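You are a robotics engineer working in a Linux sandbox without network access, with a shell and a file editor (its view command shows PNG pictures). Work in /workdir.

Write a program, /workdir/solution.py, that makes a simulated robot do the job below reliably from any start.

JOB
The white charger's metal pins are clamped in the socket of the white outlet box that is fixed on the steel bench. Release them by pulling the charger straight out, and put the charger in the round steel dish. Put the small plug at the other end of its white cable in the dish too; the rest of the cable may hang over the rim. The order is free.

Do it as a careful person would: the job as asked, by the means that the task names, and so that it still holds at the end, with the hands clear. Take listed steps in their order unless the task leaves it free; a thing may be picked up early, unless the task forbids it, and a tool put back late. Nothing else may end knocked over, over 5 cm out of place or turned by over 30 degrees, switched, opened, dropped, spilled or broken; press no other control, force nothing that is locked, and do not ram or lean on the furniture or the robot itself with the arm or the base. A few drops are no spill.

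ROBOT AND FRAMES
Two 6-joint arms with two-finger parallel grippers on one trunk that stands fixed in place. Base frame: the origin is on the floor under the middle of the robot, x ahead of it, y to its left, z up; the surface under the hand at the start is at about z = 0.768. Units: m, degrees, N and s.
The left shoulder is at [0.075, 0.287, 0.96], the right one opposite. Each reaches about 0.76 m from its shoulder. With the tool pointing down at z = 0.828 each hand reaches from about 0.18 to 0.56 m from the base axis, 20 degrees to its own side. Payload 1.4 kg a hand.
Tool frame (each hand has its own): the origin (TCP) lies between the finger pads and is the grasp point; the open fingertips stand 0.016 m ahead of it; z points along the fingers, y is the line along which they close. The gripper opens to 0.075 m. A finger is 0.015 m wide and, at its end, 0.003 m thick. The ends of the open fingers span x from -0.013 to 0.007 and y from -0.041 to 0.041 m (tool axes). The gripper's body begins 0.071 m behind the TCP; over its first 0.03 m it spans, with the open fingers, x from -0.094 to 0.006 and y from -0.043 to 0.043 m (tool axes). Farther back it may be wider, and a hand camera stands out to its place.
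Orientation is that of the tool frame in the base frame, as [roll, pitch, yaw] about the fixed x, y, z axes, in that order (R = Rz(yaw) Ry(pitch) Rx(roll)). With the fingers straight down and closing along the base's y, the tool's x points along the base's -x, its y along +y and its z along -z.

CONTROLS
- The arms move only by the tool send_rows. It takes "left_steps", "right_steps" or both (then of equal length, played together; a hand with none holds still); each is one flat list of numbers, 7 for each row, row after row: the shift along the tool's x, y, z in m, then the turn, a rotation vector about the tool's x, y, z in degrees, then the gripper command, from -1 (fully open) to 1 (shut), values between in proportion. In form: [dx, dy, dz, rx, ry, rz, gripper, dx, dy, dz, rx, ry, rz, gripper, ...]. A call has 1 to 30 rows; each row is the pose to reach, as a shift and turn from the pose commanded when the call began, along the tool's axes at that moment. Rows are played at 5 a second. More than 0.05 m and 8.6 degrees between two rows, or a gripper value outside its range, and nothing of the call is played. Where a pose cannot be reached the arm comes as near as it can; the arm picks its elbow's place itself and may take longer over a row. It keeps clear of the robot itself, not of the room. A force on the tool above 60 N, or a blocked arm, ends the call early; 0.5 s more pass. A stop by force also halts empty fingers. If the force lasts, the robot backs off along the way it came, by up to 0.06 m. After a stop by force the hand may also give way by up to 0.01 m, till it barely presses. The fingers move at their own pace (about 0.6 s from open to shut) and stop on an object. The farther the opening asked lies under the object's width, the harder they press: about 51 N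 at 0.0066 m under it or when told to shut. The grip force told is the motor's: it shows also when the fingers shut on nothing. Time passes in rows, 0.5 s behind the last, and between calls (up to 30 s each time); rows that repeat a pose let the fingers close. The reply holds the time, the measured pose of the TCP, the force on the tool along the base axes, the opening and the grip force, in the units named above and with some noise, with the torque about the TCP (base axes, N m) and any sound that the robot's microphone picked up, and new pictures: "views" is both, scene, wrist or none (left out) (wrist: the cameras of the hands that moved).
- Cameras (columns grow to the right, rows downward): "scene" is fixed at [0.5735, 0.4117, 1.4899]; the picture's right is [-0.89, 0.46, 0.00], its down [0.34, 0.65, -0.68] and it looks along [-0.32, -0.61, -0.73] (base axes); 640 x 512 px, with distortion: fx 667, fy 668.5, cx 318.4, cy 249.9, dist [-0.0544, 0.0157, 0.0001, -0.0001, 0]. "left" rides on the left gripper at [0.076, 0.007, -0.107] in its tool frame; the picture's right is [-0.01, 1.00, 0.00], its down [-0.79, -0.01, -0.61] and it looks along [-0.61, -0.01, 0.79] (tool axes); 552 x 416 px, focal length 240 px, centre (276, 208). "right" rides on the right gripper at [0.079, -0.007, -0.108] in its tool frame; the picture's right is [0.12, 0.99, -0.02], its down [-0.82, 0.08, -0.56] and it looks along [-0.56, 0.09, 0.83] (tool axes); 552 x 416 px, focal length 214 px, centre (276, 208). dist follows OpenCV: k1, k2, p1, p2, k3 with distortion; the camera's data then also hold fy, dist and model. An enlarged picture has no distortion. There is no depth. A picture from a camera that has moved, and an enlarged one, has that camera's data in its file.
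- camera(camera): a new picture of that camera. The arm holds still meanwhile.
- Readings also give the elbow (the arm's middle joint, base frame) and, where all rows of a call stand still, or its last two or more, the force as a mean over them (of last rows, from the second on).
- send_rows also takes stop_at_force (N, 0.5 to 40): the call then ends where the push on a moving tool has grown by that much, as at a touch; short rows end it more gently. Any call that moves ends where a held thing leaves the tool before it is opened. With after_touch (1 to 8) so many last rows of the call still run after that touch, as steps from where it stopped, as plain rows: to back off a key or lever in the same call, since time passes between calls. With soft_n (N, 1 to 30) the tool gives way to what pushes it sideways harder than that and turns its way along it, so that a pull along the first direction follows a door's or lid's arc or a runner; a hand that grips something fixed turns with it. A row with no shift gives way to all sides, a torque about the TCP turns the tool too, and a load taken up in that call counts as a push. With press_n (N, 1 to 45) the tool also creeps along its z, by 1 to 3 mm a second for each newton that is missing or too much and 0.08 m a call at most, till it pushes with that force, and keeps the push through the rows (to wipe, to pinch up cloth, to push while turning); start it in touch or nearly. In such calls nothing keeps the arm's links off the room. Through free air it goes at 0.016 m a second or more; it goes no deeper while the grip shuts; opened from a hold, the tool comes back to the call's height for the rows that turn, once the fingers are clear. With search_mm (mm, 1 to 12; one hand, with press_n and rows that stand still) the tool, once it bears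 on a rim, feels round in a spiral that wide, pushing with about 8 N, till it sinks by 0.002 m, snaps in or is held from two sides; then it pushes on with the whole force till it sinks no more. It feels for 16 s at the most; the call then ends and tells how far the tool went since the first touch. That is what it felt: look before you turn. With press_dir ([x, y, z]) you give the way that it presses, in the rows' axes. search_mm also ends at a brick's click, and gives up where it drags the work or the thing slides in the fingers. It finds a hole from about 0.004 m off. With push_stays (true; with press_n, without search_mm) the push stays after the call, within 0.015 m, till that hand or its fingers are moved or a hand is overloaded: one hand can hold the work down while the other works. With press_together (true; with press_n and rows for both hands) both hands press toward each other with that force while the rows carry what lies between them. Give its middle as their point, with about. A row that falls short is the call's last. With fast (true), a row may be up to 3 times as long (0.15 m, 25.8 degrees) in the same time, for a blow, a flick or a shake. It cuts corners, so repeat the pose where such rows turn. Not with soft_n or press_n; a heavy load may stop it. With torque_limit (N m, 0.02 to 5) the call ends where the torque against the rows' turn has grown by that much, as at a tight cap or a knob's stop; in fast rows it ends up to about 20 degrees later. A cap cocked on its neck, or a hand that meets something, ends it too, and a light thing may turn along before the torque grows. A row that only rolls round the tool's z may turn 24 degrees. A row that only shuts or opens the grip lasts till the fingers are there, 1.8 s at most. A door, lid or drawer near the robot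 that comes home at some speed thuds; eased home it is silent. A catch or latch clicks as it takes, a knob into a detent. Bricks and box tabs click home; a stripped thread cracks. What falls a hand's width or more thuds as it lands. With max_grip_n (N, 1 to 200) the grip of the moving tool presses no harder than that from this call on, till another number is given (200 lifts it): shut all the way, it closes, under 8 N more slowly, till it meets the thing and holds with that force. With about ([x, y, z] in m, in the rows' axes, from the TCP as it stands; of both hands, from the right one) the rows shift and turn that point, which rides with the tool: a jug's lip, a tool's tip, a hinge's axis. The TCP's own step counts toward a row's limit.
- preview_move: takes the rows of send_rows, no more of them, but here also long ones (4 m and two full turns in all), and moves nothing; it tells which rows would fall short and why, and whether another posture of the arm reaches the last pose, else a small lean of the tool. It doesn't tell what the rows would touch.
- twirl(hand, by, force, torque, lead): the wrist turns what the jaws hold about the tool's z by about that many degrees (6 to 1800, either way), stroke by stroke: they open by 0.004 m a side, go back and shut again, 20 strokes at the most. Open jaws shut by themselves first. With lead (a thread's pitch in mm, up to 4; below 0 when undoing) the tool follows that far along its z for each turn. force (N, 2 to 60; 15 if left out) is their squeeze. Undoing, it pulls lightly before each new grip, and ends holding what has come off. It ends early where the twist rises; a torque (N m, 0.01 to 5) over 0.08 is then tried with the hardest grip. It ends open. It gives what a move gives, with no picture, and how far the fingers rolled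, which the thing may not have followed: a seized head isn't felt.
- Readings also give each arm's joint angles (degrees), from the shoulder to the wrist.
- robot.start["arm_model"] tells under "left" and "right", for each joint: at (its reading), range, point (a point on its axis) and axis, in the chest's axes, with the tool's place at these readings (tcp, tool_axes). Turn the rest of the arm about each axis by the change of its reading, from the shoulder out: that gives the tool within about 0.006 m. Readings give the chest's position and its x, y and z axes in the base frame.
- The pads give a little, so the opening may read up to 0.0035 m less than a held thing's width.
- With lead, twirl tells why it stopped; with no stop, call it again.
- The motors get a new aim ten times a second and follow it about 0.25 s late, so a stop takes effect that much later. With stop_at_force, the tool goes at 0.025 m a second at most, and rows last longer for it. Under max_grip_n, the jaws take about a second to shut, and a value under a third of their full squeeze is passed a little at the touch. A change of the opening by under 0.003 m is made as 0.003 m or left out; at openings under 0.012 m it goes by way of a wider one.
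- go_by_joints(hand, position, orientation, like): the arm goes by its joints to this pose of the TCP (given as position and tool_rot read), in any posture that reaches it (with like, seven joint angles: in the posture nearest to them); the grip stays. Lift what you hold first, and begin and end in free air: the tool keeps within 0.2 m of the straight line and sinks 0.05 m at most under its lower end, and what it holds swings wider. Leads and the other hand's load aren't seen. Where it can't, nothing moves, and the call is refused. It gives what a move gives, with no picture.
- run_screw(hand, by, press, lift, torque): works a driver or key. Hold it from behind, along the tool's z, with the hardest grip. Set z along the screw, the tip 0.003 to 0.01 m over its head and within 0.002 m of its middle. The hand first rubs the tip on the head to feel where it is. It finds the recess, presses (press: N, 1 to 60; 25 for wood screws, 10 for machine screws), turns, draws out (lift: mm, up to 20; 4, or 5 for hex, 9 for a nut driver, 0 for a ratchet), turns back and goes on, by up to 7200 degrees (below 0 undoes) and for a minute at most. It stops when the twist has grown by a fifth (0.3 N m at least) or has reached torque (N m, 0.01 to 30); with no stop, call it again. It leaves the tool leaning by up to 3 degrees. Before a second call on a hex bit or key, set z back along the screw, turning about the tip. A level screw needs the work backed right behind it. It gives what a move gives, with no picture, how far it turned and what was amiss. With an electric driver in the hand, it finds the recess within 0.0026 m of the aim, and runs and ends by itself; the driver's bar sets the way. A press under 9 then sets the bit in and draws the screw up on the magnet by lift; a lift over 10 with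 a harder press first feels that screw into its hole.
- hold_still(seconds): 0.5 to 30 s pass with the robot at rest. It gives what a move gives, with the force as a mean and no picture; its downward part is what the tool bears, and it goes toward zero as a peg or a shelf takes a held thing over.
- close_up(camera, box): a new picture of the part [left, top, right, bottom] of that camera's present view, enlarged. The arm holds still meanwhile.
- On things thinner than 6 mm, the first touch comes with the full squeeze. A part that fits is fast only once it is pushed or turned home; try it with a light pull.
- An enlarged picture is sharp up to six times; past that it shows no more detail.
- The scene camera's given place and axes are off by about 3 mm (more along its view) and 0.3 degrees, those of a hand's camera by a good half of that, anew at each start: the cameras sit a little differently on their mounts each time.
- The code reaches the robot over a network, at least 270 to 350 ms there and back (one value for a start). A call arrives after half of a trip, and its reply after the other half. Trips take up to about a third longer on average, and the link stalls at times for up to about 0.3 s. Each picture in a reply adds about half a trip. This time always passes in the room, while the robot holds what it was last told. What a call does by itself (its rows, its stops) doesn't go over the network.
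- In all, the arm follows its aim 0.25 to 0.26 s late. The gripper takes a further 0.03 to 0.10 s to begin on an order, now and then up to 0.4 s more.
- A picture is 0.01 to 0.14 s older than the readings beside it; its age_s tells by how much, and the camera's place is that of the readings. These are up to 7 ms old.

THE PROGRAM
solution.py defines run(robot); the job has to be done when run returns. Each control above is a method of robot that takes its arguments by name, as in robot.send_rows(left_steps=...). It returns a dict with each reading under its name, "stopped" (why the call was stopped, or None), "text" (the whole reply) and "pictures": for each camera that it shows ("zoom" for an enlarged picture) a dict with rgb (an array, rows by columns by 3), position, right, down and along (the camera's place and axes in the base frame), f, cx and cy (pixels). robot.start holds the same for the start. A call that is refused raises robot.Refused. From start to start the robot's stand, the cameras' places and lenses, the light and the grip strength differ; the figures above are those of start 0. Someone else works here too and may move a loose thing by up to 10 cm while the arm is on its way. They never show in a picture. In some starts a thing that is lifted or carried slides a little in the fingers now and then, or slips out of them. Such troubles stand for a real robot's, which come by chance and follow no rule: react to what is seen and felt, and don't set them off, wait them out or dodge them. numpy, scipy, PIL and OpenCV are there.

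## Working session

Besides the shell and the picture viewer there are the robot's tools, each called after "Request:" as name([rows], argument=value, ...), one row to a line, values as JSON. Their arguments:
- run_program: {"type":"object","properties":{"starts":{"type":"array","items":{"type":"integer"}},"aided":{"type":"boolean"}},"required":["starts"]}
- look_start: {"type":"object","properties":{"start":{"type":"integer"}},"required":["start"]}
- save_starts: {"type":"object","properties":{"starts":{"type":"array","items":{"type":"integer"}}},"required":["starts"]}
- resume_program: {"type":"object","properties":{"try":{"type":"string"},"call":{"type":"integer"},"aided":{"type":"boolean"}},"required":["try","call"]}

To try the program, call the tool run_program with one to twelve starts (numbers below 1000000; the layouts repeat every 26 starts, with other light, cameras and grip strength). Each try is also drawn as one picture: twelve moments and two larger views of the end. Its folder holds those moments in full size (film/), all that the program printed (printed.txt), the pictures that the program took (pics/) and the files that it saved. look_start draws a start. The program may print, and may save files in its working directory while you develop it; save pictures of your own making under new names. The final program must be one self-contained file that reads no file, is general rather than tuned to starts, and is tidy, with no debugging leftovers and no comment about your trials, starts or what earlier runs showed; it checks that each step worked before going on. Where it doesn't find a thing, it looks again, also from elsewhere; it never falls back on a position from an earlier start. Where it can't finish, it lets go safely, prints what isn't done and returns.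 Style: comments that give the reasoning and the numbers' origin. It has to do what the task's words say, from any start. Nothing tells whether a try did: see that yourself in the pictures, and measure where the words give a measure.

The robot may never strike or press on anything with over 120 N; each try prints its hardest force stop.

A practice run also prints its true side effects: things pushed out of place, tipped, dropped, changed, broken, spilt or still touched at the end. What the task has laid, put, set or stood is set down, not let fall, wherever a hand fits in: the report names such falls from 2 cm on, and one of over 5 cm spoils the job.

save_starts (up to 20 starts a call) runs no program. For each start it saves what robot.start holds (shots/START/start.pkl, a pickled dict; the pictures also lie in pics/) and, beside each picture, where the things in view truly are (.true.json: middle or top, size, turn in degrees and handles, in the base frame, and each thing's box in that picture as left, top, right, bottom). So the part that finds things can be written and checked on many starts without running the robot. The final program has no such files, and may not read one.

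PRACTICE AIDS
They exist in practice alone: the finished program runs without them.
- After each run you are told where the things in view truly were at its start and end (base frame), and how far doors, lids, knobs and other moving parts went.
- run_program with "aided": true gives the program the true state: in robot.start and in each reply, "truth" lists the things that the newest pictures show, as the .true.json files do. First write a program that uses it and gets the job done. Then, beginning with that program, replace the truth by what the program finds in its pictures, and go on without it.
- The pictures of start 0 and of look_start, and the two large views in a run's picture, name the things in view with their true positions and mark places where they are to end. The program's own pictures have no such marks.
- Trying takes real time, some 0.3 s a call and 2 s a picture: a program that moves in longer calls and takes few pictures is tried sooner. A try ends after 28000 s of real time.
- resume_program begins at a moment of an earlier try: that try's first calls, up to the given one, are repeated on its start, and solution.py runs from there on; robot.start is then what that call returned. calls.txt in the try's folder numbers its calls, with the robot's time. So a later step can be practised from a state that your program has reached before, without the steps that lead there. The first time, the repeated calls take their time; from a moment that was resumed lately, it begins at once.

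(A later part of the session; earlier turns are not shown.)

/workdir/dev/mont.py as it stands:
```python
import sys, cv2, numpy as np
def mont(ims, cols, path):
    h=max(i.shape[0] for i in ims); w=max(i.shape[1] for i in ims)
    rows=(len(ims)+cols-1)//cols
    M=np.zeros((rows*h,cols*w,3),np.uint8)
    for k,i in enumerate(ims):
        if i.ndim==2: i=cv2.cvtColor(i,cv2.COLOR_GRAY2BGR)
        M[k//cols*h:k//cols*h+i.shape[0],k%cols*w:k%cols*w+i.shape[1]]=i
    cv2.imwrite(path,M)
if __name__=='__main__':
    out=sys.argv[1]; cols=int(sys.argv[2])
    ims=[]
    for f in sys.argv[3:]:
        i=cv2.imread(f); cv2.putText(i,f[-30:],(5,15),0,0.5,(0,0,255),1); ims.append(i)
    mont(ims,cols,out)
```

```bash
cd /workdir && ls -la shots/21 shots/21/pics; python3 - <<'E'
import json,pickle,os
d=pickle.load(open(f'shots/21/start.pkl','rb')); print(type(d), d if not isinstance(d,dict) or len(d)<8 else d.keys())
for s in range(22,40):
    T={}
    for c in ['left','right','scene']:
        for t in json.load(open(f'shots/{s}/pics/000_{c}.true.json'))['things']: 
            T[t['name']]=t
            if c!='scene': t.pop('box',None)
    d=pickle.load(open(f'shots/{s}/start.pkl','rb'))
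    print(s, 'L',d['left_position'],'R',d['right_position'],'cam',d['pictures']['scene']['position'],d['pictures']['scene']['along'],d['pictures']['scene']['f'])
    for n in sorted(T): 
        t=T[n]
        if n in('charging plug','steel parts dish','white charger'): print('   ',n,t['centre'],t.get('size'),t.get('yaw'),t.get('tilt'),t.get('box'))
E
```

```text
shots/21:
total 2324
drwxr-xr-x  3 agent agent    4096 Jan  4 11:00 .
drwxr-xr-x 42 agent agent    4096 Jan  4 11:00 ..
drwxr-xr-x  2 agent agent    4096 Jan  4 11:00 pics
-rw-r--r--  1 agent agent 2365591 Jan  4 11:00 start.pkl

shots/21/pics:
total 1160
drwxr-xr-x 2 agent agent   4096 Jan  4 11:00 .
drwxr-xr-x 3 agent agent   4096 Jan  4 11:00 ..
-rw-r--r-- 1 agent agent    198 Jan  1  1970 000_left.json
-rw-r--r-- 1 agent agent 363855 Jan  1  1970 000_left.png
-rw-r--r-- 1 agent agent    199 Jan  1  1970 000_right.json
-rw-r--r-- 1 agent agent 288266 Jan  1  1970 000_right.png
-rw-r--r-- 1 agent agent    277 Jan  1  1970 000_scene.json
-rw-r--r-- 1 agent agent 510470 Jan  1  1970 000_scene.png
<class 'dict'> dict_keys(['stopped', 'text', 'time', 'left_position', 'left_tool_rot', 'left_contact_force', 'left_moment', 'left_grip_width', 'left_grip_force', 'left_joint angles', 'left_elbow', 'right_position', 'right_tool_rot', 'right_contact_force', 'right_moment', 'right_grip_width', 'right_grip_force', 'right_joint angles', 'right_elbow', 'chest position', 'chest axes', 'pictures', 'arm_model'])
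22 L [0.3137, 0.1155, 0.9917] R [0.2953, -0.1549, 1.0138] cam [0.8035 0.1621 1.5691] [-0.511  -0.2479 -0.8231] 554.6
    charging plug [0.429, -0.052, 0.765] [0.012, 0.006, 0.036] 4.0 90 [291, 313, 312, 324]
    steel parts dish [0.591, -0.022, 0.781] [0.162, 0.158, 0.039] -141.0 0 [210, 353, 323, 463]
    white charger [0.417, -0.132, 0.813] [0.038, 0.026, 0.073] -141.0 90 [245, 263, 282, 294]
23 L [0.2485, 0.1102, 1.0329] R [0.2643, -0.0714, 0.9997] cam [ 0.8967 -0.2345  1.4466] [-0.6203  0.2882 -0.7295] 601.9
    charging plug [0.522, -0.002, 0.768] [0.012, 0.006, 0.036] -120.0 90 [357, 358, 366, 382]
    steel parts dish [0.517, -0.115, 0.786] [0.156, 0.152, 0.044] 142.0 0 [216, 331, 344, 445]
    white charger [0.37, 0.031, 0.816] [0.038, 0.026, 0.073] 142.0 90 [318, 245, 360, 279]
24 L [0.3085, 0.126, 0.995] R [0.2595, -0.0811, 0.9937] cam [ 0.7842 -0.4292  1.397 ] [-0.5391  0.5174 -0.6645] 614.8
    charging plug [0.509, 0.049, 0.767] [0.012, 0.006, 0.036] -147.0 90 [432, 335, 441, 357]
    steel parts dish [0.488, -0.119, 0.783] [0.151, 0.147, 0.039] 140.0 0 [271, 342, 400, 454]
    white charger [0.345, 0.03, 0.816] [0.038, 0.026, 0.073] 140.0 90 [326, 250, 366, 280]
25 L [0.3043, 0.138, 0.9988] R [0.2621, -0.0702, 0.9988] cam [ 0.955  -0.1738  1.3429] [-0.7692  0.2341 -0.5946] 588.9
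    charging plug [0.482, -0.014, 0.772] [0.012, 0.006, 0.036] -128.0 90 [319, 380, 333, 402]
    steel parts dish [0.474, -0.114, 0.788] [0.148, 0.144, 0.039] 140.0 0 [182, 341, 306, 444]
    white charger [0.333, 0.036, 0.82] [0.038, 0.026, 0.073] 140.0 90 [311, 266, 353, 300]
26 L [0.2669, 0.4546, 0.9971] R [0.3112, -0.1236, 0.9995] cam [1.0523 0.0871 1.4134] [-0.7948  0.0141 -0.6067] 600.8
    charging plug [0.511, 0.012, 0.771] [0.012, 0.006, 0.036] -126.0 90 [238, 375, 257, 393]
    steel parts dish [0.476, -0.156, 0.788] [0.153, 0.15, 0.04] 133.0 0 [68, 311, 183, 400]
    white charger [0.353, 0.009, 0.82] [0.038, 0.026, 0.073] 133.0 90 [233, 267, 270, 301]
27 L [0.3069, 0.1278, 0.9948] R [0.3026, -0.1382, 0.9948] cam [0.9742 0.2024 1.3255] [-0.7584 -0.3262 -0.5643] 602.3
    charging plug [0.566, -0.017, 0.762] [0.012, 0.006, 0.036] -75.0 90 [278, 430, 291, 456]
    steel parts dish [0.5, -0.149, 0.781] [0.162, 0.158, 0.045] 136.0 0 [148, 310, 277, 410]
    white charger [0.369, 0.01, 0.811] [0.038, 0.026, 0.073] 136.0 90 [348, 300, 388, 339]
28 L [0.2609, 0.0775, 1.0272] R [0.3096, -0.1246, 0.9889] cam [0.3619 0.8835 1.5021] [-0.0578 -0.8646 -0.4992] 680.4
    charging plug [0.502, -0.005, 0.762] [0.012, 0.006, 0.036] -88.0 90 [202, 385, 224, 392]
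    steel parts dish [0.462, -0.167, 0.778] [0.147, 0.143, 0.039] 136.0 0 [200, 295, 280, 349]
    white charger [0.33, -0.009, 0.811] [0.038, 0.026, 0.073] 136.0 90 [296, 345, 331, 377]
29 L [0.2562, 0.0957, 1.0274] R [0.2821, -0.1777, 1.0189] cam [0.4684 0.5499 1.3423] [-0.1615 -0.8407 -0.5169] 667.0
    charging plug [0.494, -0.028, 0.764] [0.012, 0.006, 0.036] -179.0 90 [208, 406, 219, 429]
    steel parts dish [0.514, -0.181, 0.781] [0.144, 0.14, 0.041] 133.0 0 [136, 286, 244, 364]
    white charger [0.391, -0.016, 0.812] [0.038, 0.026, 0.073] 133.0 90 [274, 361, 323, 409]
30 L [0.3082, 0.1282, 0.9935] R [0.2944, -0.1543, 0.9928] cam [ 0.987 -0.057  1.314] [-0.8252  0.0224 -0.5645] 653.2
    charging plug [0.535, 0.001, 0.766] [0.012, 0.006, 0.036] -116.0 90 [335, 424, 352, 451]
    steel parts dish [0.466, -0.16, 0.782] [0.141, 0.138, 0.039] 140.0 0 [129, 327, 258, 430]
    white charger [0.325, -0.009, 0.814] [0.038, 0.026, 0.073] 140.0 90 [305, 262, 349, 302]
31 L [0.2988, 0.1525, 1.0195] R [0.2617, -0.078, 1.0142] cam [ 0.9913 -0.1209  1.8311] [-0.5524  0.1134 -0.8258] 653.9
    charging plug [0.511, 0.015, 0.765] [0.012, 0.006, 0.036] 178.0 90 [329, 365, 349, 373]
    steel parts dish [0.495, -0.112, 0.782] [0.144, 0.14, 0.041] 141.0 0 [224, 329, 308, 406]
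    white charger [0.35, 0.035, 0.813] [0.038, 0.026, 0.073] 141.0 90 [318, 264, 350, 294]
32 L [0.1575, 0.5389, 1.0104] R [0.3984, -0.2997, 0.8834] cam [0.8068 0.8382 1.6015] [-0.4641 -0.4969 -0.7333] 671.7
    charging plug [0.623, 0.433, 0.779] [0.012, 0.006, 0.036] -178.0 90 [211, 450, 232, 470]
    steel parts dish [0.559, 0.263, 0.798] [0.145, 0.141, 0.044] 128.0 0 [133, 303, 233, 389]
    white charger [0.451, 0.439, 0.828] [0.038, 0.026, 0.073] 128.0 90 [302, 352, 334, 392]
33 L [0.2647, 0.07, 0.9985] R [0.2864, -0.1709, 0.9984] cam [ 1.229  -0.1943  1.584 ] [-0.7861  0.0946 -0.6108] 680.4
    charging plug [0.497, -0.018, 0.769] [0.012, 0.006, 0.036] -110.0 90 [350, 370, 358, 388]
    steel parts dish [0.443, -0.217, 0.786] [0.16, 0.156, 0.041] 133.0 0 [177, 315, 278, 394]
    white charger [0.32, -0.051, 0.818] [0.038, 0.026, 0.073] 133.0 90 [304, 273, 337, 303]
34 L [0.2566, 0.0952, 0.9981] R [0.2879, -0.168, 0.9986] cam [ 0.9475 -0.0185  1.3878] [-0.7632 -0.0717 -0.6421] 667.0
    charging plug [0.519, -0.078, 0.767] [0.012, 0.006, 0.036] -140.0 90 [283, 434, 313, 454]
    steel parts dish [0.471, -0.187, 0.786] [0.144, 0.14, 0.043] 136.0 0 [141, 331, 271, 441]
    white charger [0.339, -0.028, 0.816] [0.038, 0.026, 0.073] 136.0 90 [333, 280, 378, 324]
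35 L [0.2994, 0.1469, 0.9939] R [0.2597, -0.0865, 0.9933] cam [ 0.759  -0.7131  1.7007] [-0.3568  0.6037 -0.7129] 680.4
    charging plug [0.494, -0.004, 0.765] [0.012, 0.006, 0.036] -90.0 90 [393, 307, 413, 317]
    steel parts dish [0.486, -0.125, 0.782] [0.162, 0.158, 0.04] 138.0 0 [316, 308, 417, 395]
    white charger [0.351, 0.031, 0.814] [0.038, 0.026, 0.073] 138.0 90 [333, 236, 361, 263]
36 L [0.3059, 0.379, 1.0063] R [0.3974, -0.2986, 0.8847] cam [ 1.1908 -0.0702  1.3733] [-0.8544  0.2025 -0.4784] 524.4
    charging plug [0.541, 0.295, 0.774] [0.012, 0.006, 0.036] -111.0 90 [442, 348, 450, 362]
    steel parts dish [0.476, 0.212, 0.793] [0.149, 0.145, 0.045] 97.0 0 [348, 298, 433, 359]
    white charger [0.476, 0.419, 0.822] [0.038, 0.026, 0.073] 97.0 90 [481, 291, 513, 318]
37 L [0.2698, 0.045, 0.9975] R [0.3264, -0.2211, 0.997] cam [ 0.9415 -0.1556  1.3563] [-0.7974  0.0676 -0.5997] 628.5
    charging plug [0.419, -0.063, 0.77] [0.012, 0.006, 0.036] -179.0 90 [338, 374, 367, 384]
    steel parts dish [0.433, -0.228, 0.786] [0.141, 0.137, 0.039] 131.0 0 [154, 334, 276, 434]
    white charger [0.317, -0.057, 0.819] [0.038, 0.026, 0.073] 131.0 90 [328, 276, 372, 317]
38 L [0.2652, 0.057, 1.0014] R [0.2917, -0.1632, 1.0007] cam [0.7208 0.2659 1.5064] [-0.509  -0.4475 -0.7353] 660.4
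    charging plug [0.476, -0.075, 0.769] [0.012, 0.006, 0.036] -111.0 90 [225, 415, 253, 431]
    steel parts dish [0.477, -0.186, 0.788] [0.144, 0.141, 0.043] 135.0 0 [117, 311, 231, 411]
    white charger [0.35, -0.023, 0.818] [0.038, 0.026, 0.073] 135.0 90 [321, 342, 354, 386]
39 L [0.2997, 0.2577, 1.011] R [0.2696, -0.0315, 1.0098] cam [ 1.0497 -0.052   1.3869] [-0.7336  0.2933 -0.613 ] 660.4
    charging plug [0.647, 0.162, 0.779] [0.012, 0.006, 0.036] 175.0 90 [350, 425, 381, 439]
    steel parts dish [0.531, 0.094, 0.797] [0.155, 0.152, 0.043] 92.0 0 [206, 308, 339, 416]
    white charger [0.549, 0.3, 0.828] [0.038, 0.026, 0.073] 92.0 90 [414, 292, 459, 335]
```

View /workdir/dev/m0.png

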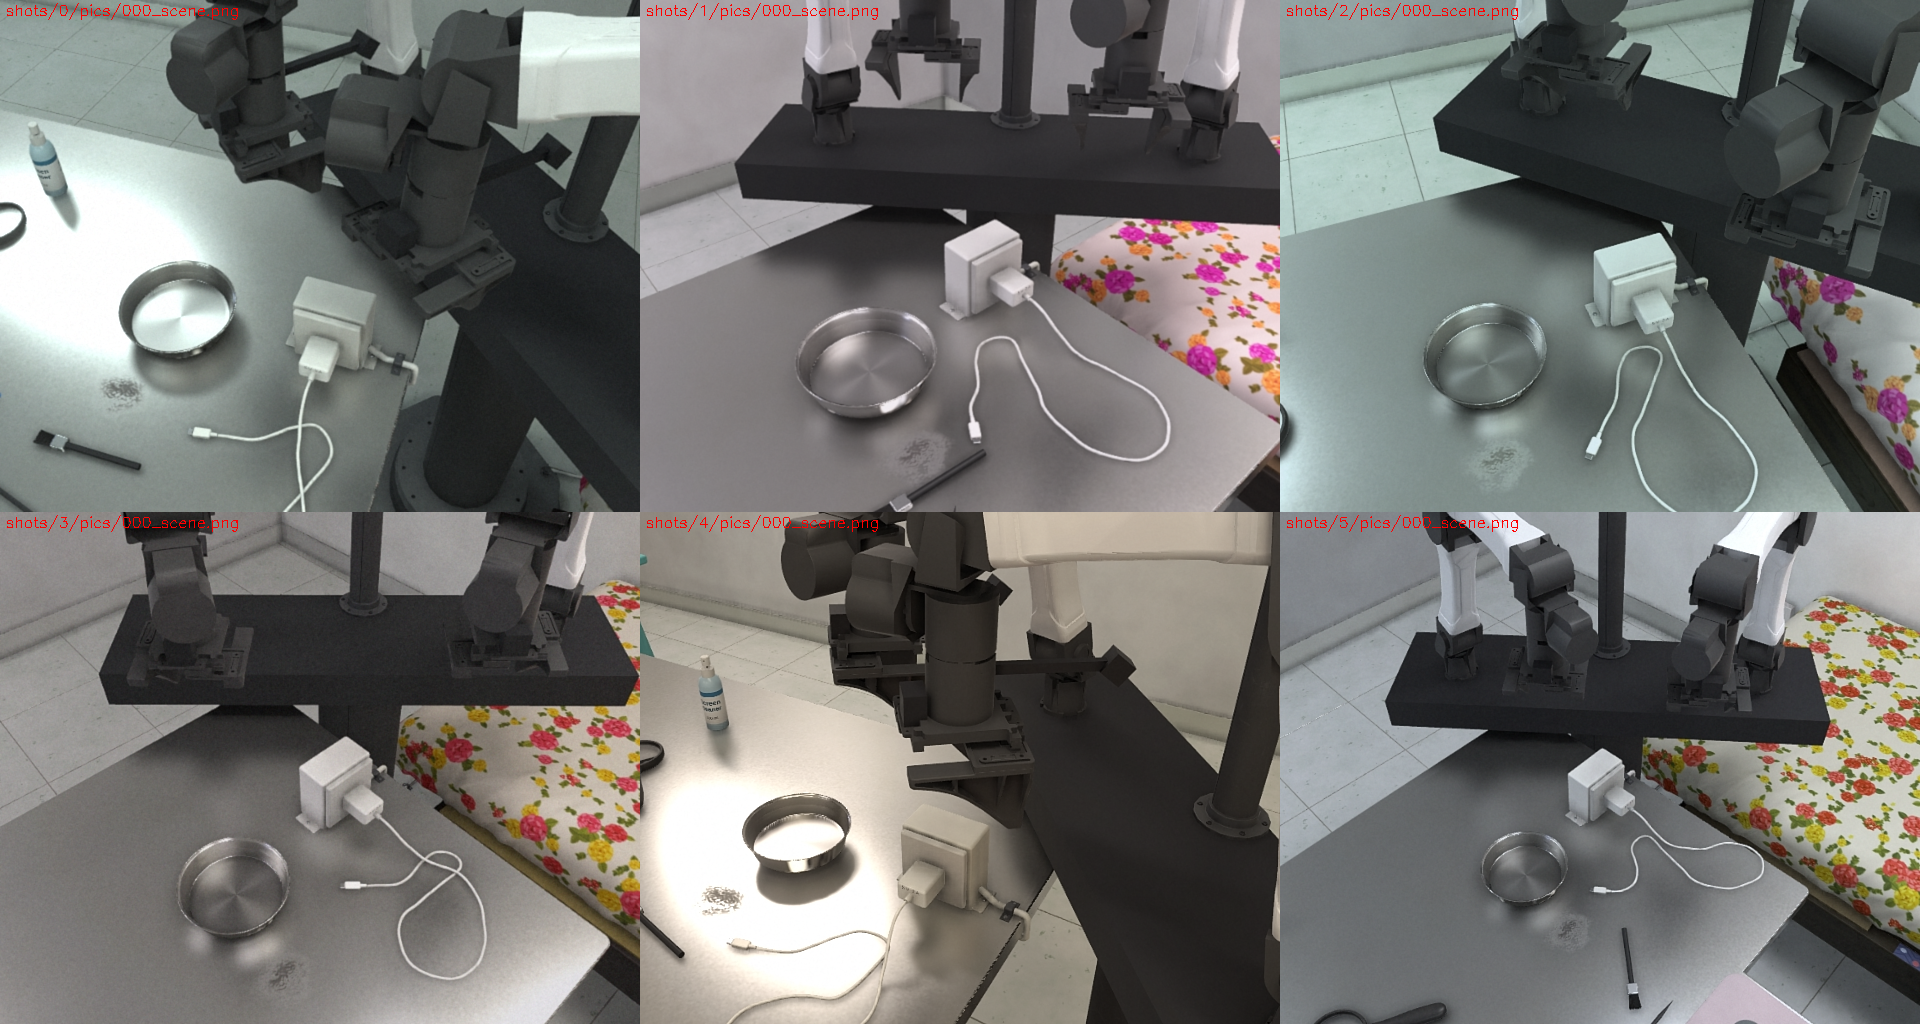

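View /workdir/dev/m1.png

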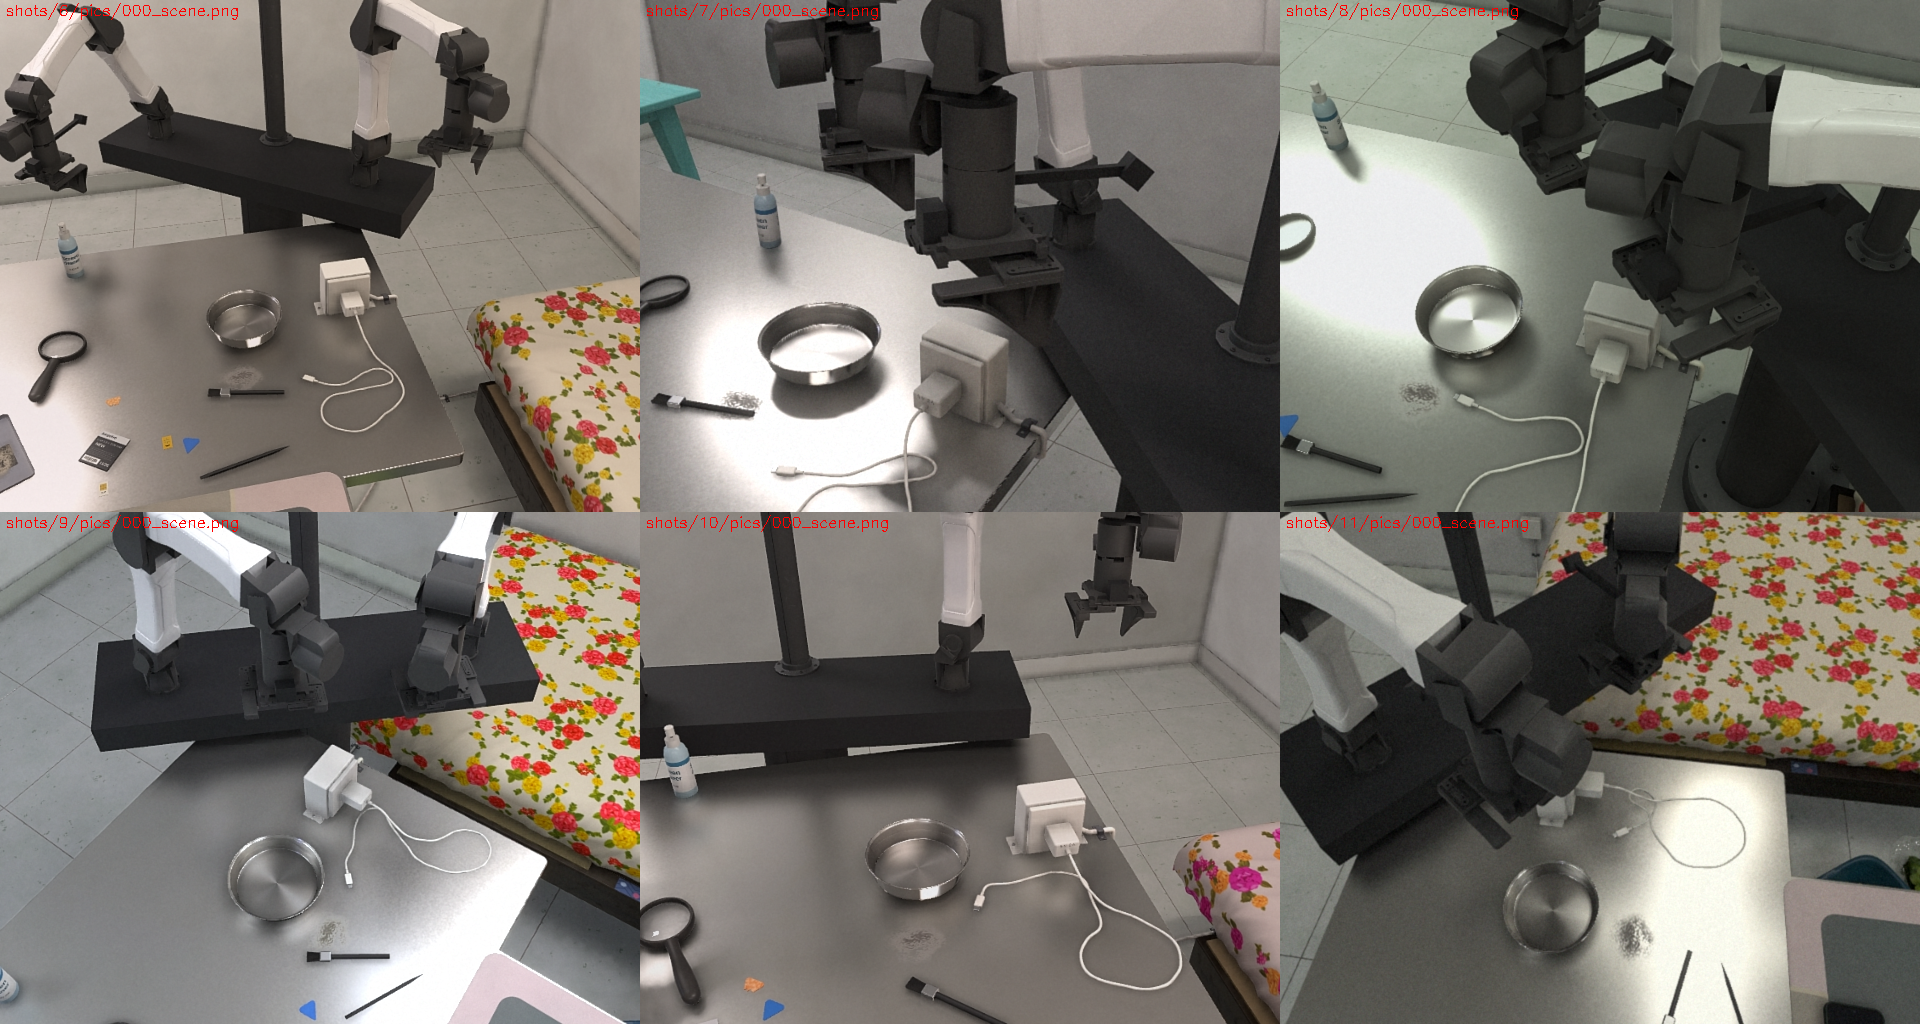

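View /workdir/dev/m2.png

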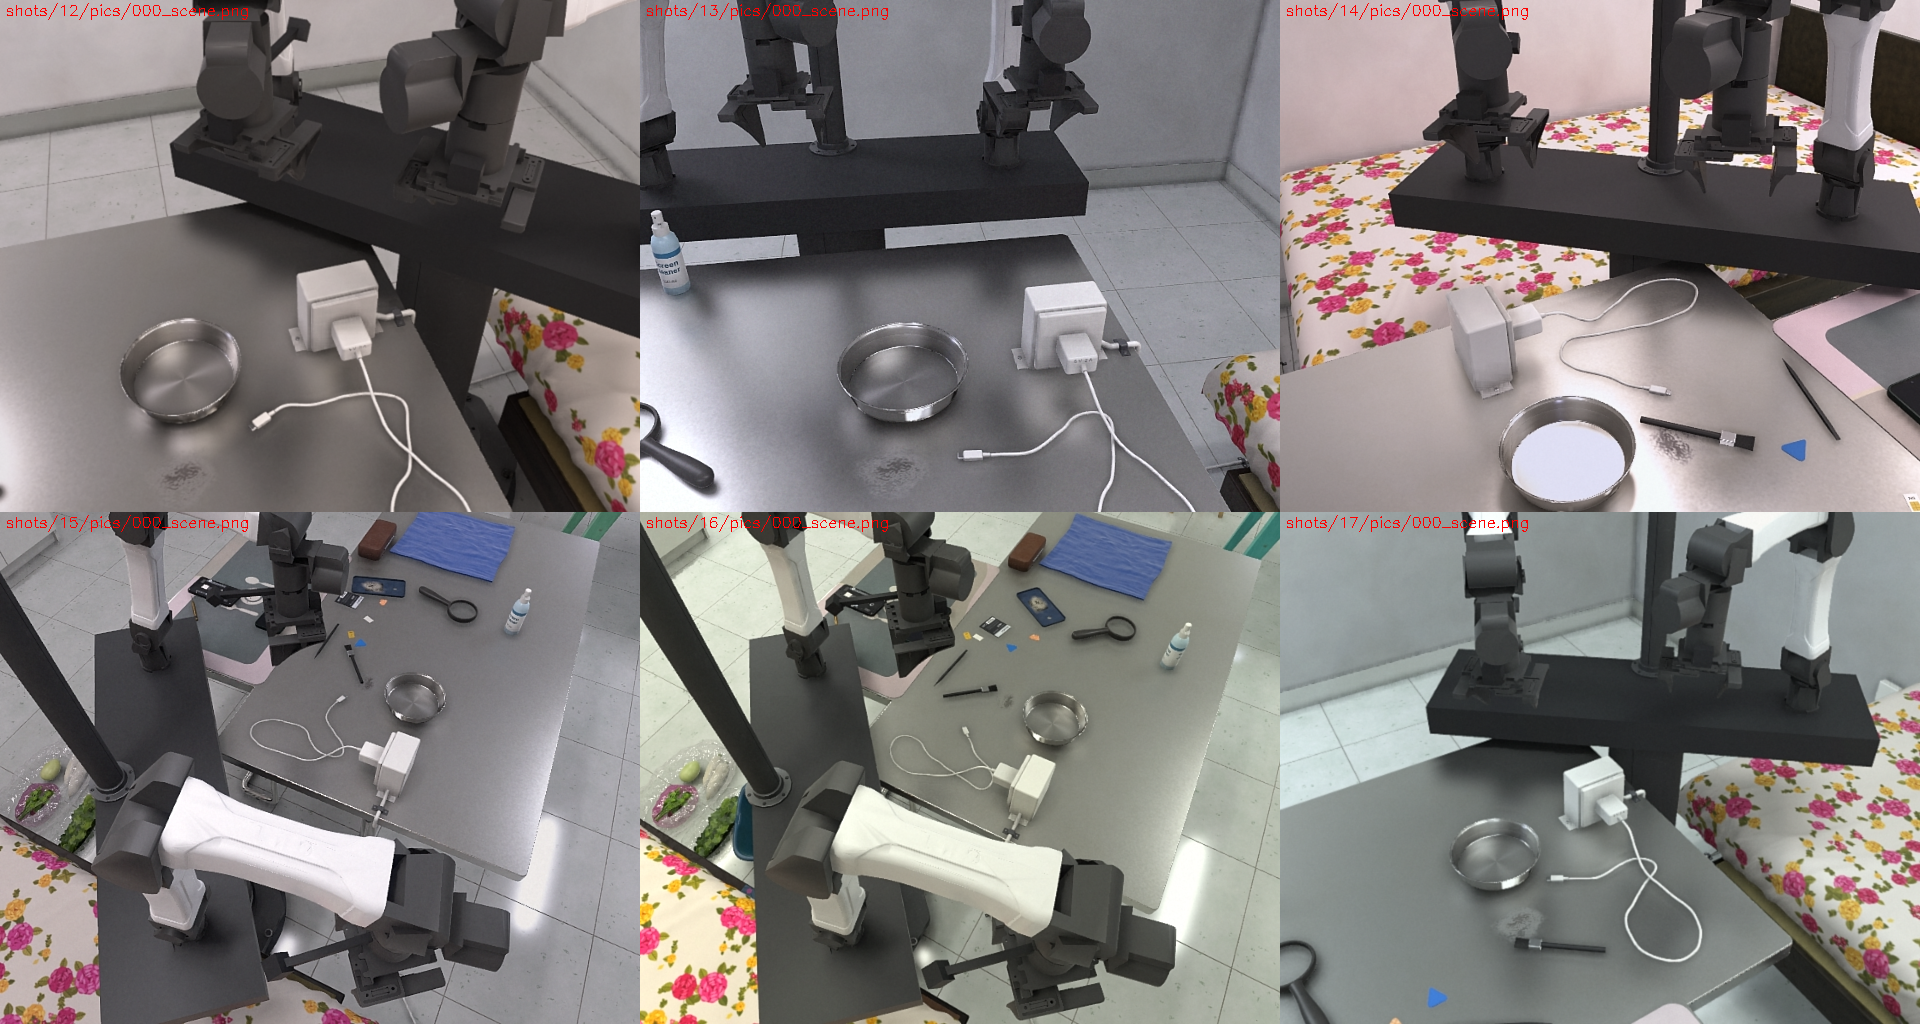

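View /workdir/dev/m3.png

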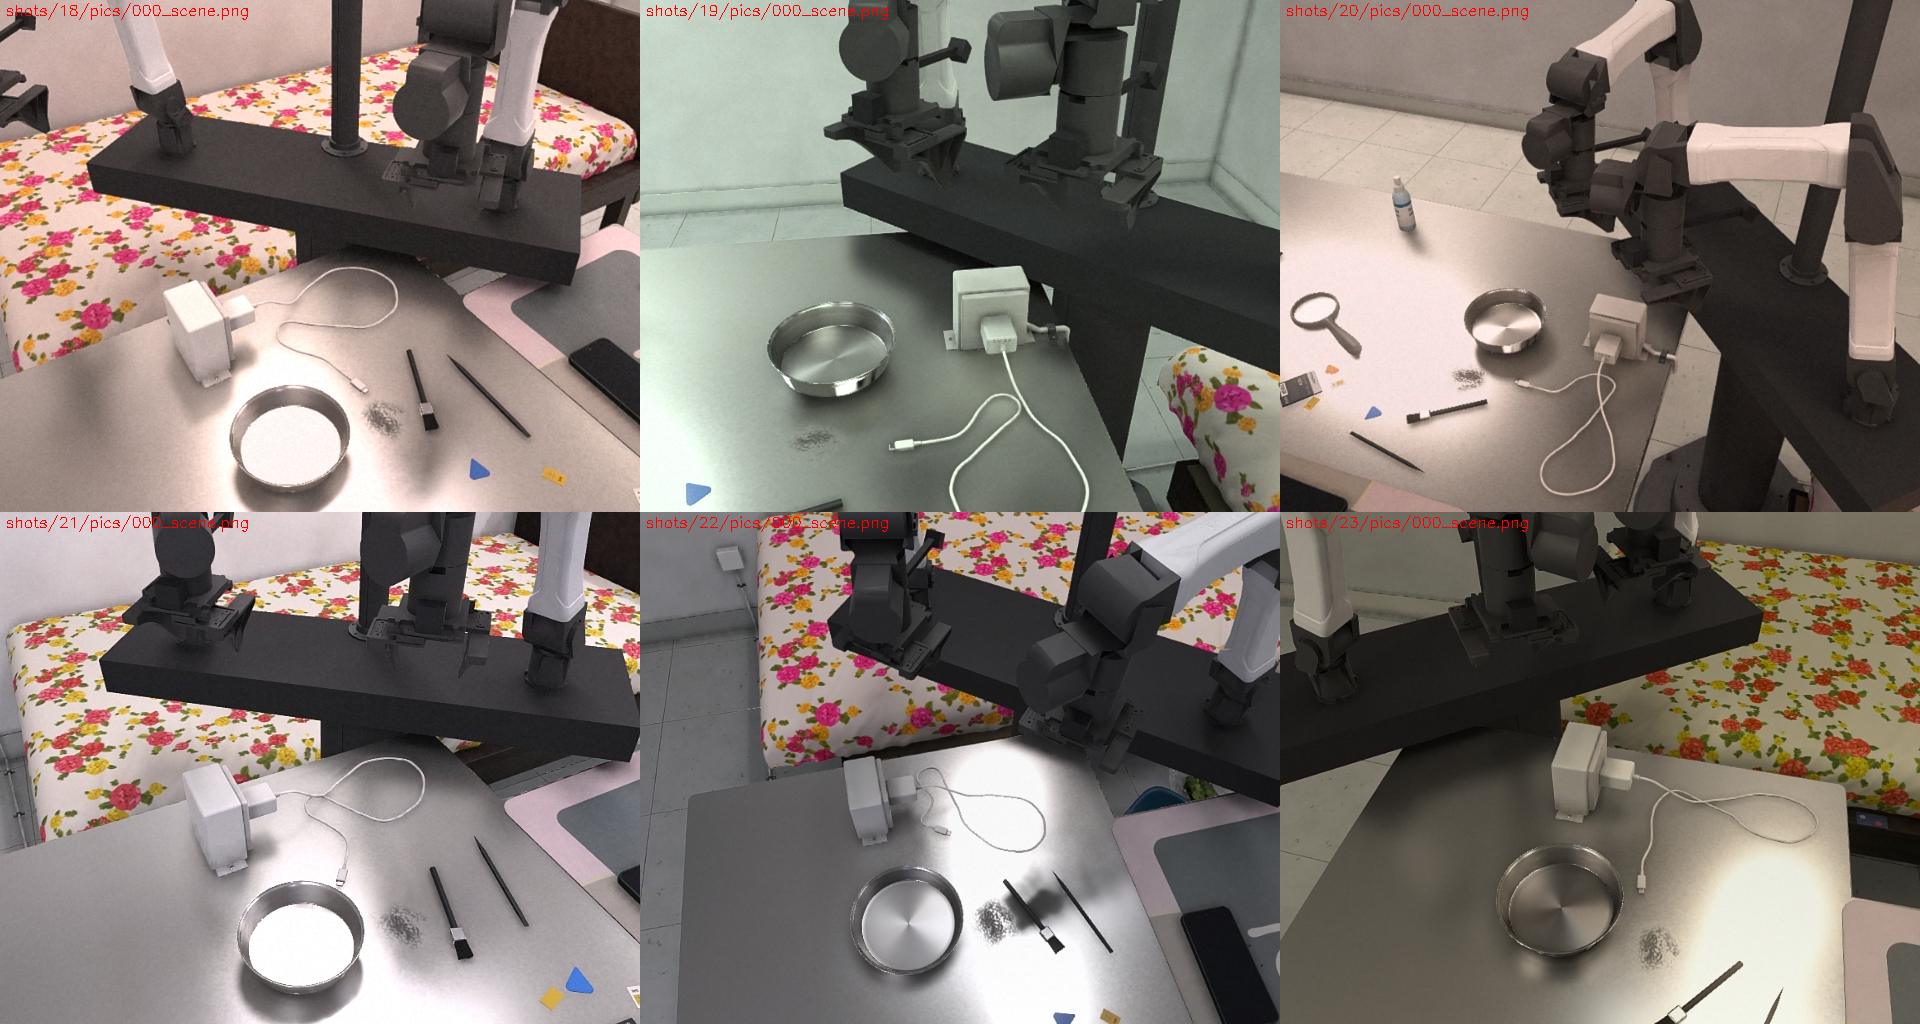

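View /workdir/dev/m4.png

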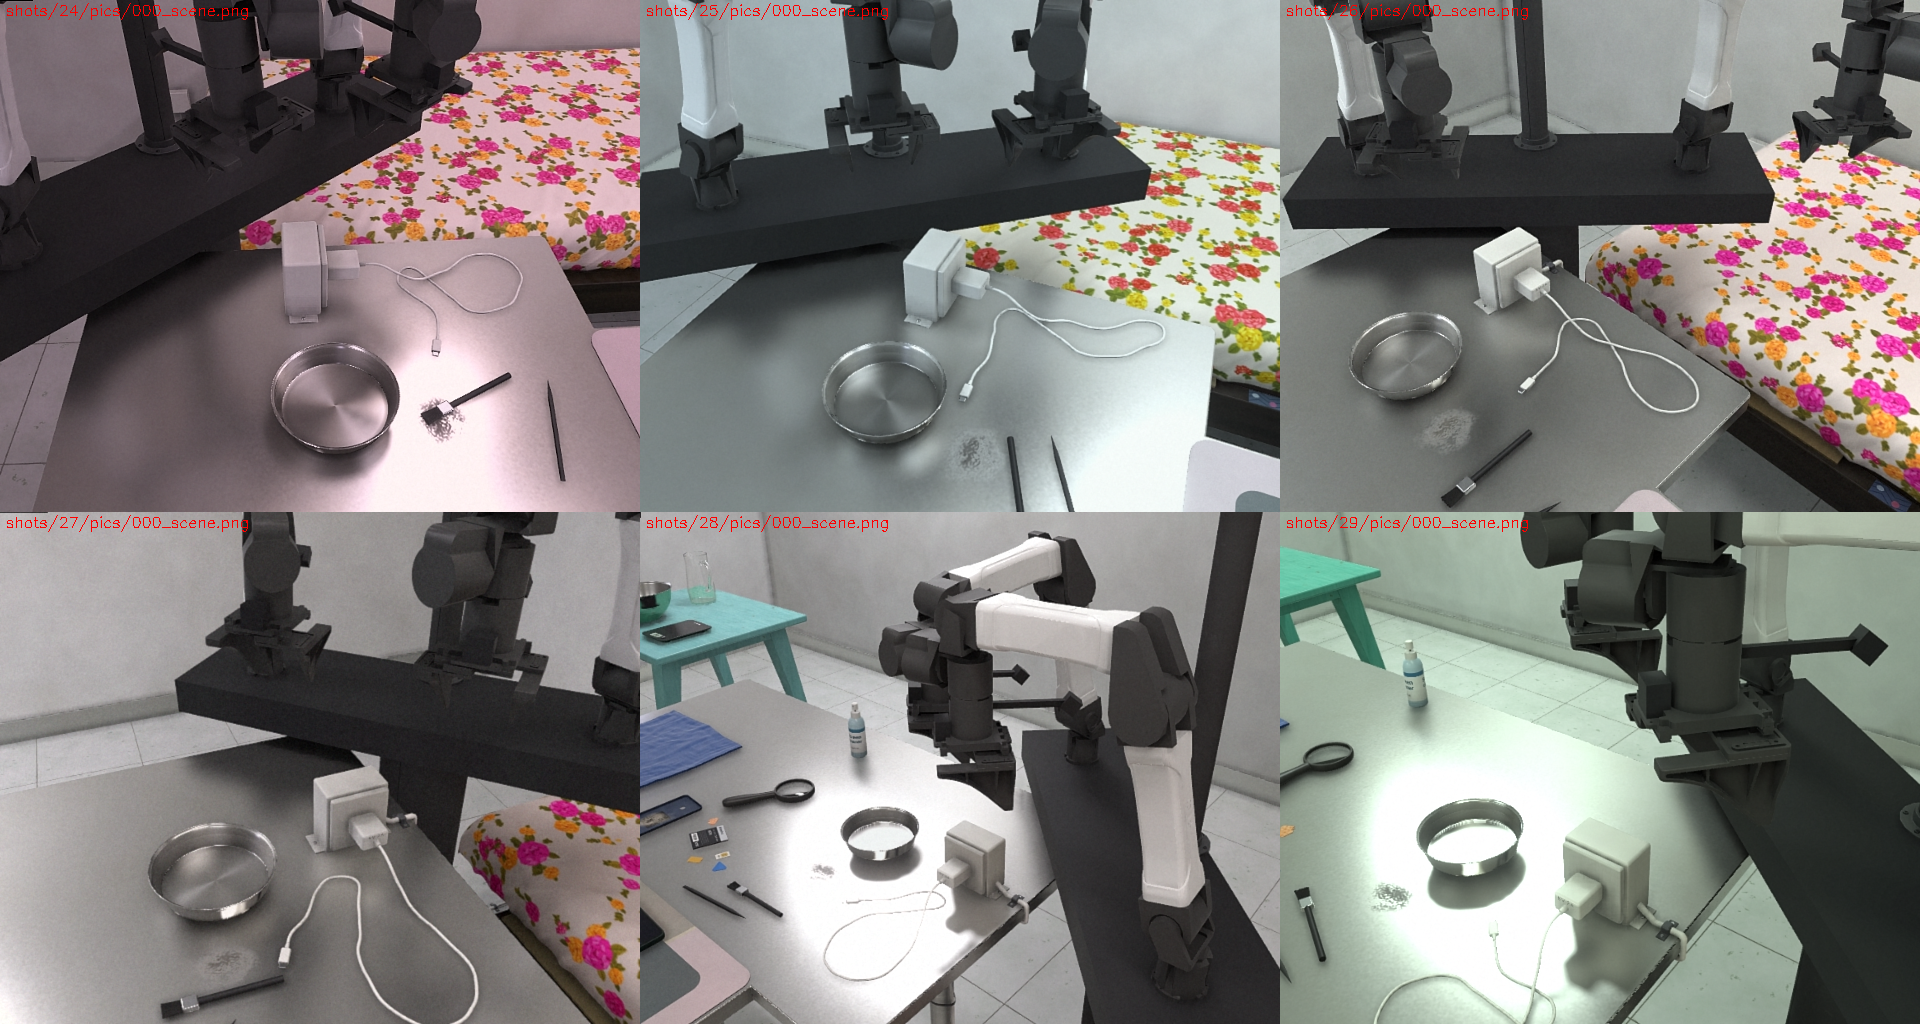

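```bash
cd /workdir && cat > solution.py <<'E'
import numpy as np, pickle, cv2
from scipy.spatial.transform import Rotation as Rot

def proj(p, P):
    d=np.asarray(P)-p['position']; z=d@p['along']
    return np.array([p['cx']+p['f']*(d@p['right'])/z, p['cy']+p.get('fy',p['f'])*(d@p['down'])/z])
def down(yaw, tilt=0):
    return Rot.from_euler('z',yaw,degrees=True).as_matrix()@np.diag([-1.,1,-1])@Rot.from_euler('y',tilt,degrees=True).as_matrix()
class W:
    def __init__(s,robot): s.r=robot; s.last=robot.start; s.log=[('start',{},robot.start)]; s.g={'left':-1,'right':-1}
    def call(s,name,**k):
        r=getattr(s.r,name)(**k); s.log.append((name,k,r))
        if 'left_position' in r: s.last=r
        return r
    def pose(s,h): return np.array(s.last[h+'_position']), Rot.from_euler('xyz',s.last[h+'_tool_rot'],degrees=True).as_matrix()
    def move(s,h,P,R,step=0.03,**k):
        p,r=s.pose(h); d=r.T@(np.array(P)-p); w=Rot.from_matrix(r.T@R).as_rotvec(degrees=True)
        n=int(max(np.ceil(np.linalg.norm(d)/step),np.ceil(np.linalg.norm(w)/7),1))
        rows=[]
        for i in list(range(1,n+1))+[n]: rows+= [*map(float,d*i/n),*map(float,w*i/n),s.g[h]]
        o=s.call('send_rows',**{h+'_steps':rows},**k)
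        p,r=s.pose(h); print(h,'t',o['time'],'err',np.round((p-P)*1000,1),np.round(Rot.from_matrix(r@R.T).as_rotvec(degrees=True),1),o[h+'_contact_force'],o[h+'_joint angles'],o['stopped'])
        return o
def run(robot):
    w=W(robot)
    try:
        T={t['name']:t for t in (robot.start['truth']['things'] if isinstance(robot.start['truth'],dict) else robot.start['truth'])}
        sc=robot.start['pictures']['scene']
        def zoom(P,half):
            u=proj(sc,P); r=w.call('close_up',camera='scene',box=[int(u[0]-half*1.25),int(u[1]-half),int(u[0]+half*1.25),int(u[1]+half)])
            print(r['text'][:600]); print({k:(v.shape if k=='rgb' else v) for k,v in r['pictures']['zoom'].items()}); print(r.keys())
        c=np.array(T['white charger']['centre']); yaw=T['white charger']['yaw']-90
        w.move('left',[0.25,0.4,1.0],down(0))
        zoom(c,55); zoom(T['charging plug']['centre'],40); zoom(T['steel parts dish']['centre'],70)
        a=np.array([np.cos(np.radians(yaw)),np.sin(np.radians(yaw)),0])
        for dz,da in[(0.16,0.08),(0.10,0.06),(0.06,0.03)]:
            for k in range(2): w.move('right',c+a*da+[0,0,dz],down(yaw))
            w.call('camera',camera='right')
        w.call('camera',camera='scene')
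        zoom(w.pose('right')[0]+[0,0,0.03],90)
        r=w.call('close_up',camera='right',box=[138,0,414,208]); print({k:(v.shape if k=='rgb' else v) for k,v in r['pictures']['zoom'].items()})
        r=w.call('preview_move',right_steps=[0,0,-0.05,0,0,170,-1]); print(r)
    finally:
        pickle.dump(w.log,open('log.pkl','wb'))
E
```

```text
(no output)
```

Request:
run_program(starts=[25], aided=true)

```text
start 25: the program ran to its end; ended at 15 s after 17 calls; force stops 0; side effects: none; picture: runs/003_start25/film.png
truly, at the start (base frame, m): white charger middle [0.333, 0.036, 0.82], turned 140.0 degrees; steel parts dish middle [0.474, -0.114, 0.788], turned 140.0 degrees; charging plug middle [0.482, -0.014, 0.772], turned -128.0 degrees; white charging lead middle [0.421, 0.148, 0.774]; black pry stick middle [0.652, 0.045, 0.772], turned 169.0 degrees; small dust brush middle [0.63, -0.004, 0.772], turned -14.0 degrees
truly, at the end (base frame, m): white charger middle [0.333, 0.036, 0.82], turned 140.0 degrees; steel parts dish middle [0.474, -0.114, 0.788], turned 140.0 degrees; charging plug middle [0.482, -0.014, 0.772], turned -128.0 degrees; white charging lead middle [0.421, 0.148, 0.774]; small dust brush middle [0.63, -0.004, 0.772], turned -14.0 degrees; black pry stick middle [0.652, 0.045, 0.772], turned 169.0 degrees; blue opening pick middle [0.731, -0.06, 0.769], turned 168.0 degrees
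, 23.1] None
right t 9.4 err [-49.8 -65.6  45. ] [  0.8  -0.2 -21.9] [-4.5, -5.9, -2.9] [48.2, 43.7, 0.0, 47.5, 88.1, 89.7, 20.0] None
right t 11.7 err [2.1 1.1 2.1] [ 0.2 -0.4  0.2] [-7.0, -7.9, -1.3] [50.7, 66.0, 0.0, 25.0, 88.6, 90.2, 0.5] None
right t 12.9 err [ 0.5 -0.4 -7.3] [-0.4  0.2  0.3] [0.9, 1.1, -0.4] [50.8, 65.8, 0.0, 27.9, 86.8, 90.1, 0.4] None
2.83 times; it has an f, cx and cy of its own
{'position': array([ 0.955 , -0.1738,  1.3429]), 'right': array([0.2912, 0.9567, 0.    ]), 'down': array([ 0.5688, -0.1731, -0.804 ]), 'along': array([-0.7692,  0.2341, -0.5946]), 'f': 1665.8, 'cx': 220.1, 'cy': 319.7, 'age_s': 0.016, 'rgb': (512, 640, 3)}
dict_keys(['stopped', 'text', '2.83 times; it has an f, cx and cy of its own', 'truth', 'pictures'])
{'position': array([ 0.305 , -0.0143,  0.9849]), 'right': array([-0.8018,  0.5967,  0.0329]), 'down': array([0.49  , 0.6249, 0.6079]), 'along': array([ 0.3421,  0.5035, -0.7934]), 'f': 450.2, 'cx': 276.0, 'cy': 416.0, 'age_s': 0.048, 'rgb': (416, 552, 3)}
{'stopped': None, 'text': 'right hand would fall short: row 1 (row 1: joint 6 at its end (1 is at the shoulder); short by 0.014 m and 47.0 degrees; no clear posture reaches the last pose from here)', 'right hand would fall short': 'row 1 (row 1: joint 6 at its end (1 is at the shoulder); short by 0.014 m and 47.0 degrees; no clear posture reaches the last pose from here)', 'truth': [{'name': 'white charger', 'centre': [0.333, 0.036, 0.82], 'size': [0.038, 0.026, 0.073], 'yaw': 140.0, 'tilt': 90, 'foot_top_z': [0.807, 0.833]}, {'name': 'steel parts dish', 'centre': [0.474, -0.114, 0.788], 'size': [0.148, 0.144, 0.039], 'yaw': 140.0, 'tilt': 0, 'foot_top_z': [0.768, 0.807]}, {'name': 'charging plug', 'centre': [0.482, -0.014, 0.772], 'size': [0.012, 0.006, 0.036], 'yaw':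 -128.0, 'tilt': 90, 'foot_top_z': [0.768, 0.775]}, {'name': 'white charging lead', 'centre': [0.421, 0.148, 0.774], 'corners': [[0.356, 0.064, 0.82], [0.467, -0.002, 0.771], [0.468, 0.281, 0.77], [0.44, 0.287, 0.77]], 'top_z': 0.82}, {'name': 'small dust brush', 'centre': [0.63, -0.004, 0.772], 'size': [0.132, 0.016, 0.008], 'yaw': -14.0, 'tilt': 0, 'foot_top_z': [0.768, 0.776]}, {'name': 'black pry stick', 'centre': [0.652, 0.045, 0.772], 'size': [0.159, 0.006, 0.006], 'yaw': 169.0, 'tilt': 0, 'foot_top_z': [0.768, 0.775]}, {'name': 'blue opening pick', 'centre': [0.731, -0.06, 0.769], 'size': [0.025, 0.027, 0.001], 'yaw': 168.0, 'tilt': 0, 'foot_top_z': [0.768, 0.769]}], 'pictures': {}}
```

```bash
cd /workdir; ls runs/003_start25 runs/003_start25/*/; cat runs/003_start25/calls.txt | cut -c1-200; grep -E '^(left|right)' runs/003_start25/printed.txt; python3 dev/mont.py dev/m.png 3 $(ls runs/003_start25/pics/*.png | grep -v 000_)
```

```text
runs/003_start25:
calls.txt
film
film.png
log.pkl
pics
printed.txt
solution.py

runs/003_start25/film/:
00_0s.png
01_0s.png
02_6s.png
03_6s.png
04_6s.png
05_12s.png
06_12s.png
07_14s.png
08_14s.png
09_14s.png
10_15s.png
11_15s.png

runs/003_start25/pics/:
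000_left.json
000_left.png
000_right.json
000_right.png
000_scene.json
000_scene.png
002_zoom.json
002_zoom.png
003_zoom.json
003_zoom.png
004_zoom.json
004_zoom.png
008_right.json
008_right.png
011_right.json
011_right.png
015_right.json
015_right.png
016_scene.json
016_scene.png
017_zoom.json
017_zoom.png
018_zoom.json
018_zoom.png
1 2.7 s send_rows
2 3.0 s close_up
3 3.5 s close_up
4 4.0 s close_up
5 5.6 s send_rows
6 6.6 s send_rows
7 6.9 s camera
8 8.3 s send_rows
9 9.4 s send_rows
10 9.7 s camera
11 11.7 s send_rows
12 12.9 s send_rows
13 13.3 s camera
14 13.8 s camera
15 14.2 s close_up
16 14.7 s close_up
17 15.2 s preview_move
left t 2.7 err [-3.7  0.1 -0.1] [0.6 0.1 0.2] [-3.6, -2.3, -3.4] [-23.1, -4.6, 0.0, 104.5, 79.9, 90.6, -23.0] None
right t 5.6 err [ -82.1 -114.7   13.6] [  0.6   0.2 -33.9] [-5.0, -6.5, -3.5] [45.8, 32.3, 0.0, 59.8, 87.5, 89.5, 29.7] None
right t 6.6 err [ -79.1 -110.8   11.9] [  0.8   0.1 -32.9] [-4.0, -4.7, -2.8] [46.0, 33.5, 0.0, 58.3, 87.6, 89.5, 28.9] None
right t 8.3 err [-56.2 -78.5  55.7] [  0.7   0.2 -25.9] [-4.8, -5.9, -2.3] [47.2, 39.5, 0.0, 52.3, 87.7, 89.5, 23.1] None
right t 9.4 err [-49.8 -65.6  45. ] [  0.8  -0.2 -21.9] [-4.5, -5.9, -2.9] [48.2, 43.7, 0.0, 47.5, 88.1, 89.7, 20.0] None
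right t 11.7 err [2.1 1.1 2.1] [ 0.2 -0.4  0.2] [-7.0, -7.9, -1.3] [50.7, 66.0, 0.0, 25.0, 88.6, 90.2, 0.5] None
right t 12.9 err [ 0.5 -0.4 -7.3] [-0.4  0.2  0.3] [0.9, 1.1, -0.4] [50.8, 65.8, 0.0, 27.9, 86.8, 90.1, 0.4] None
```

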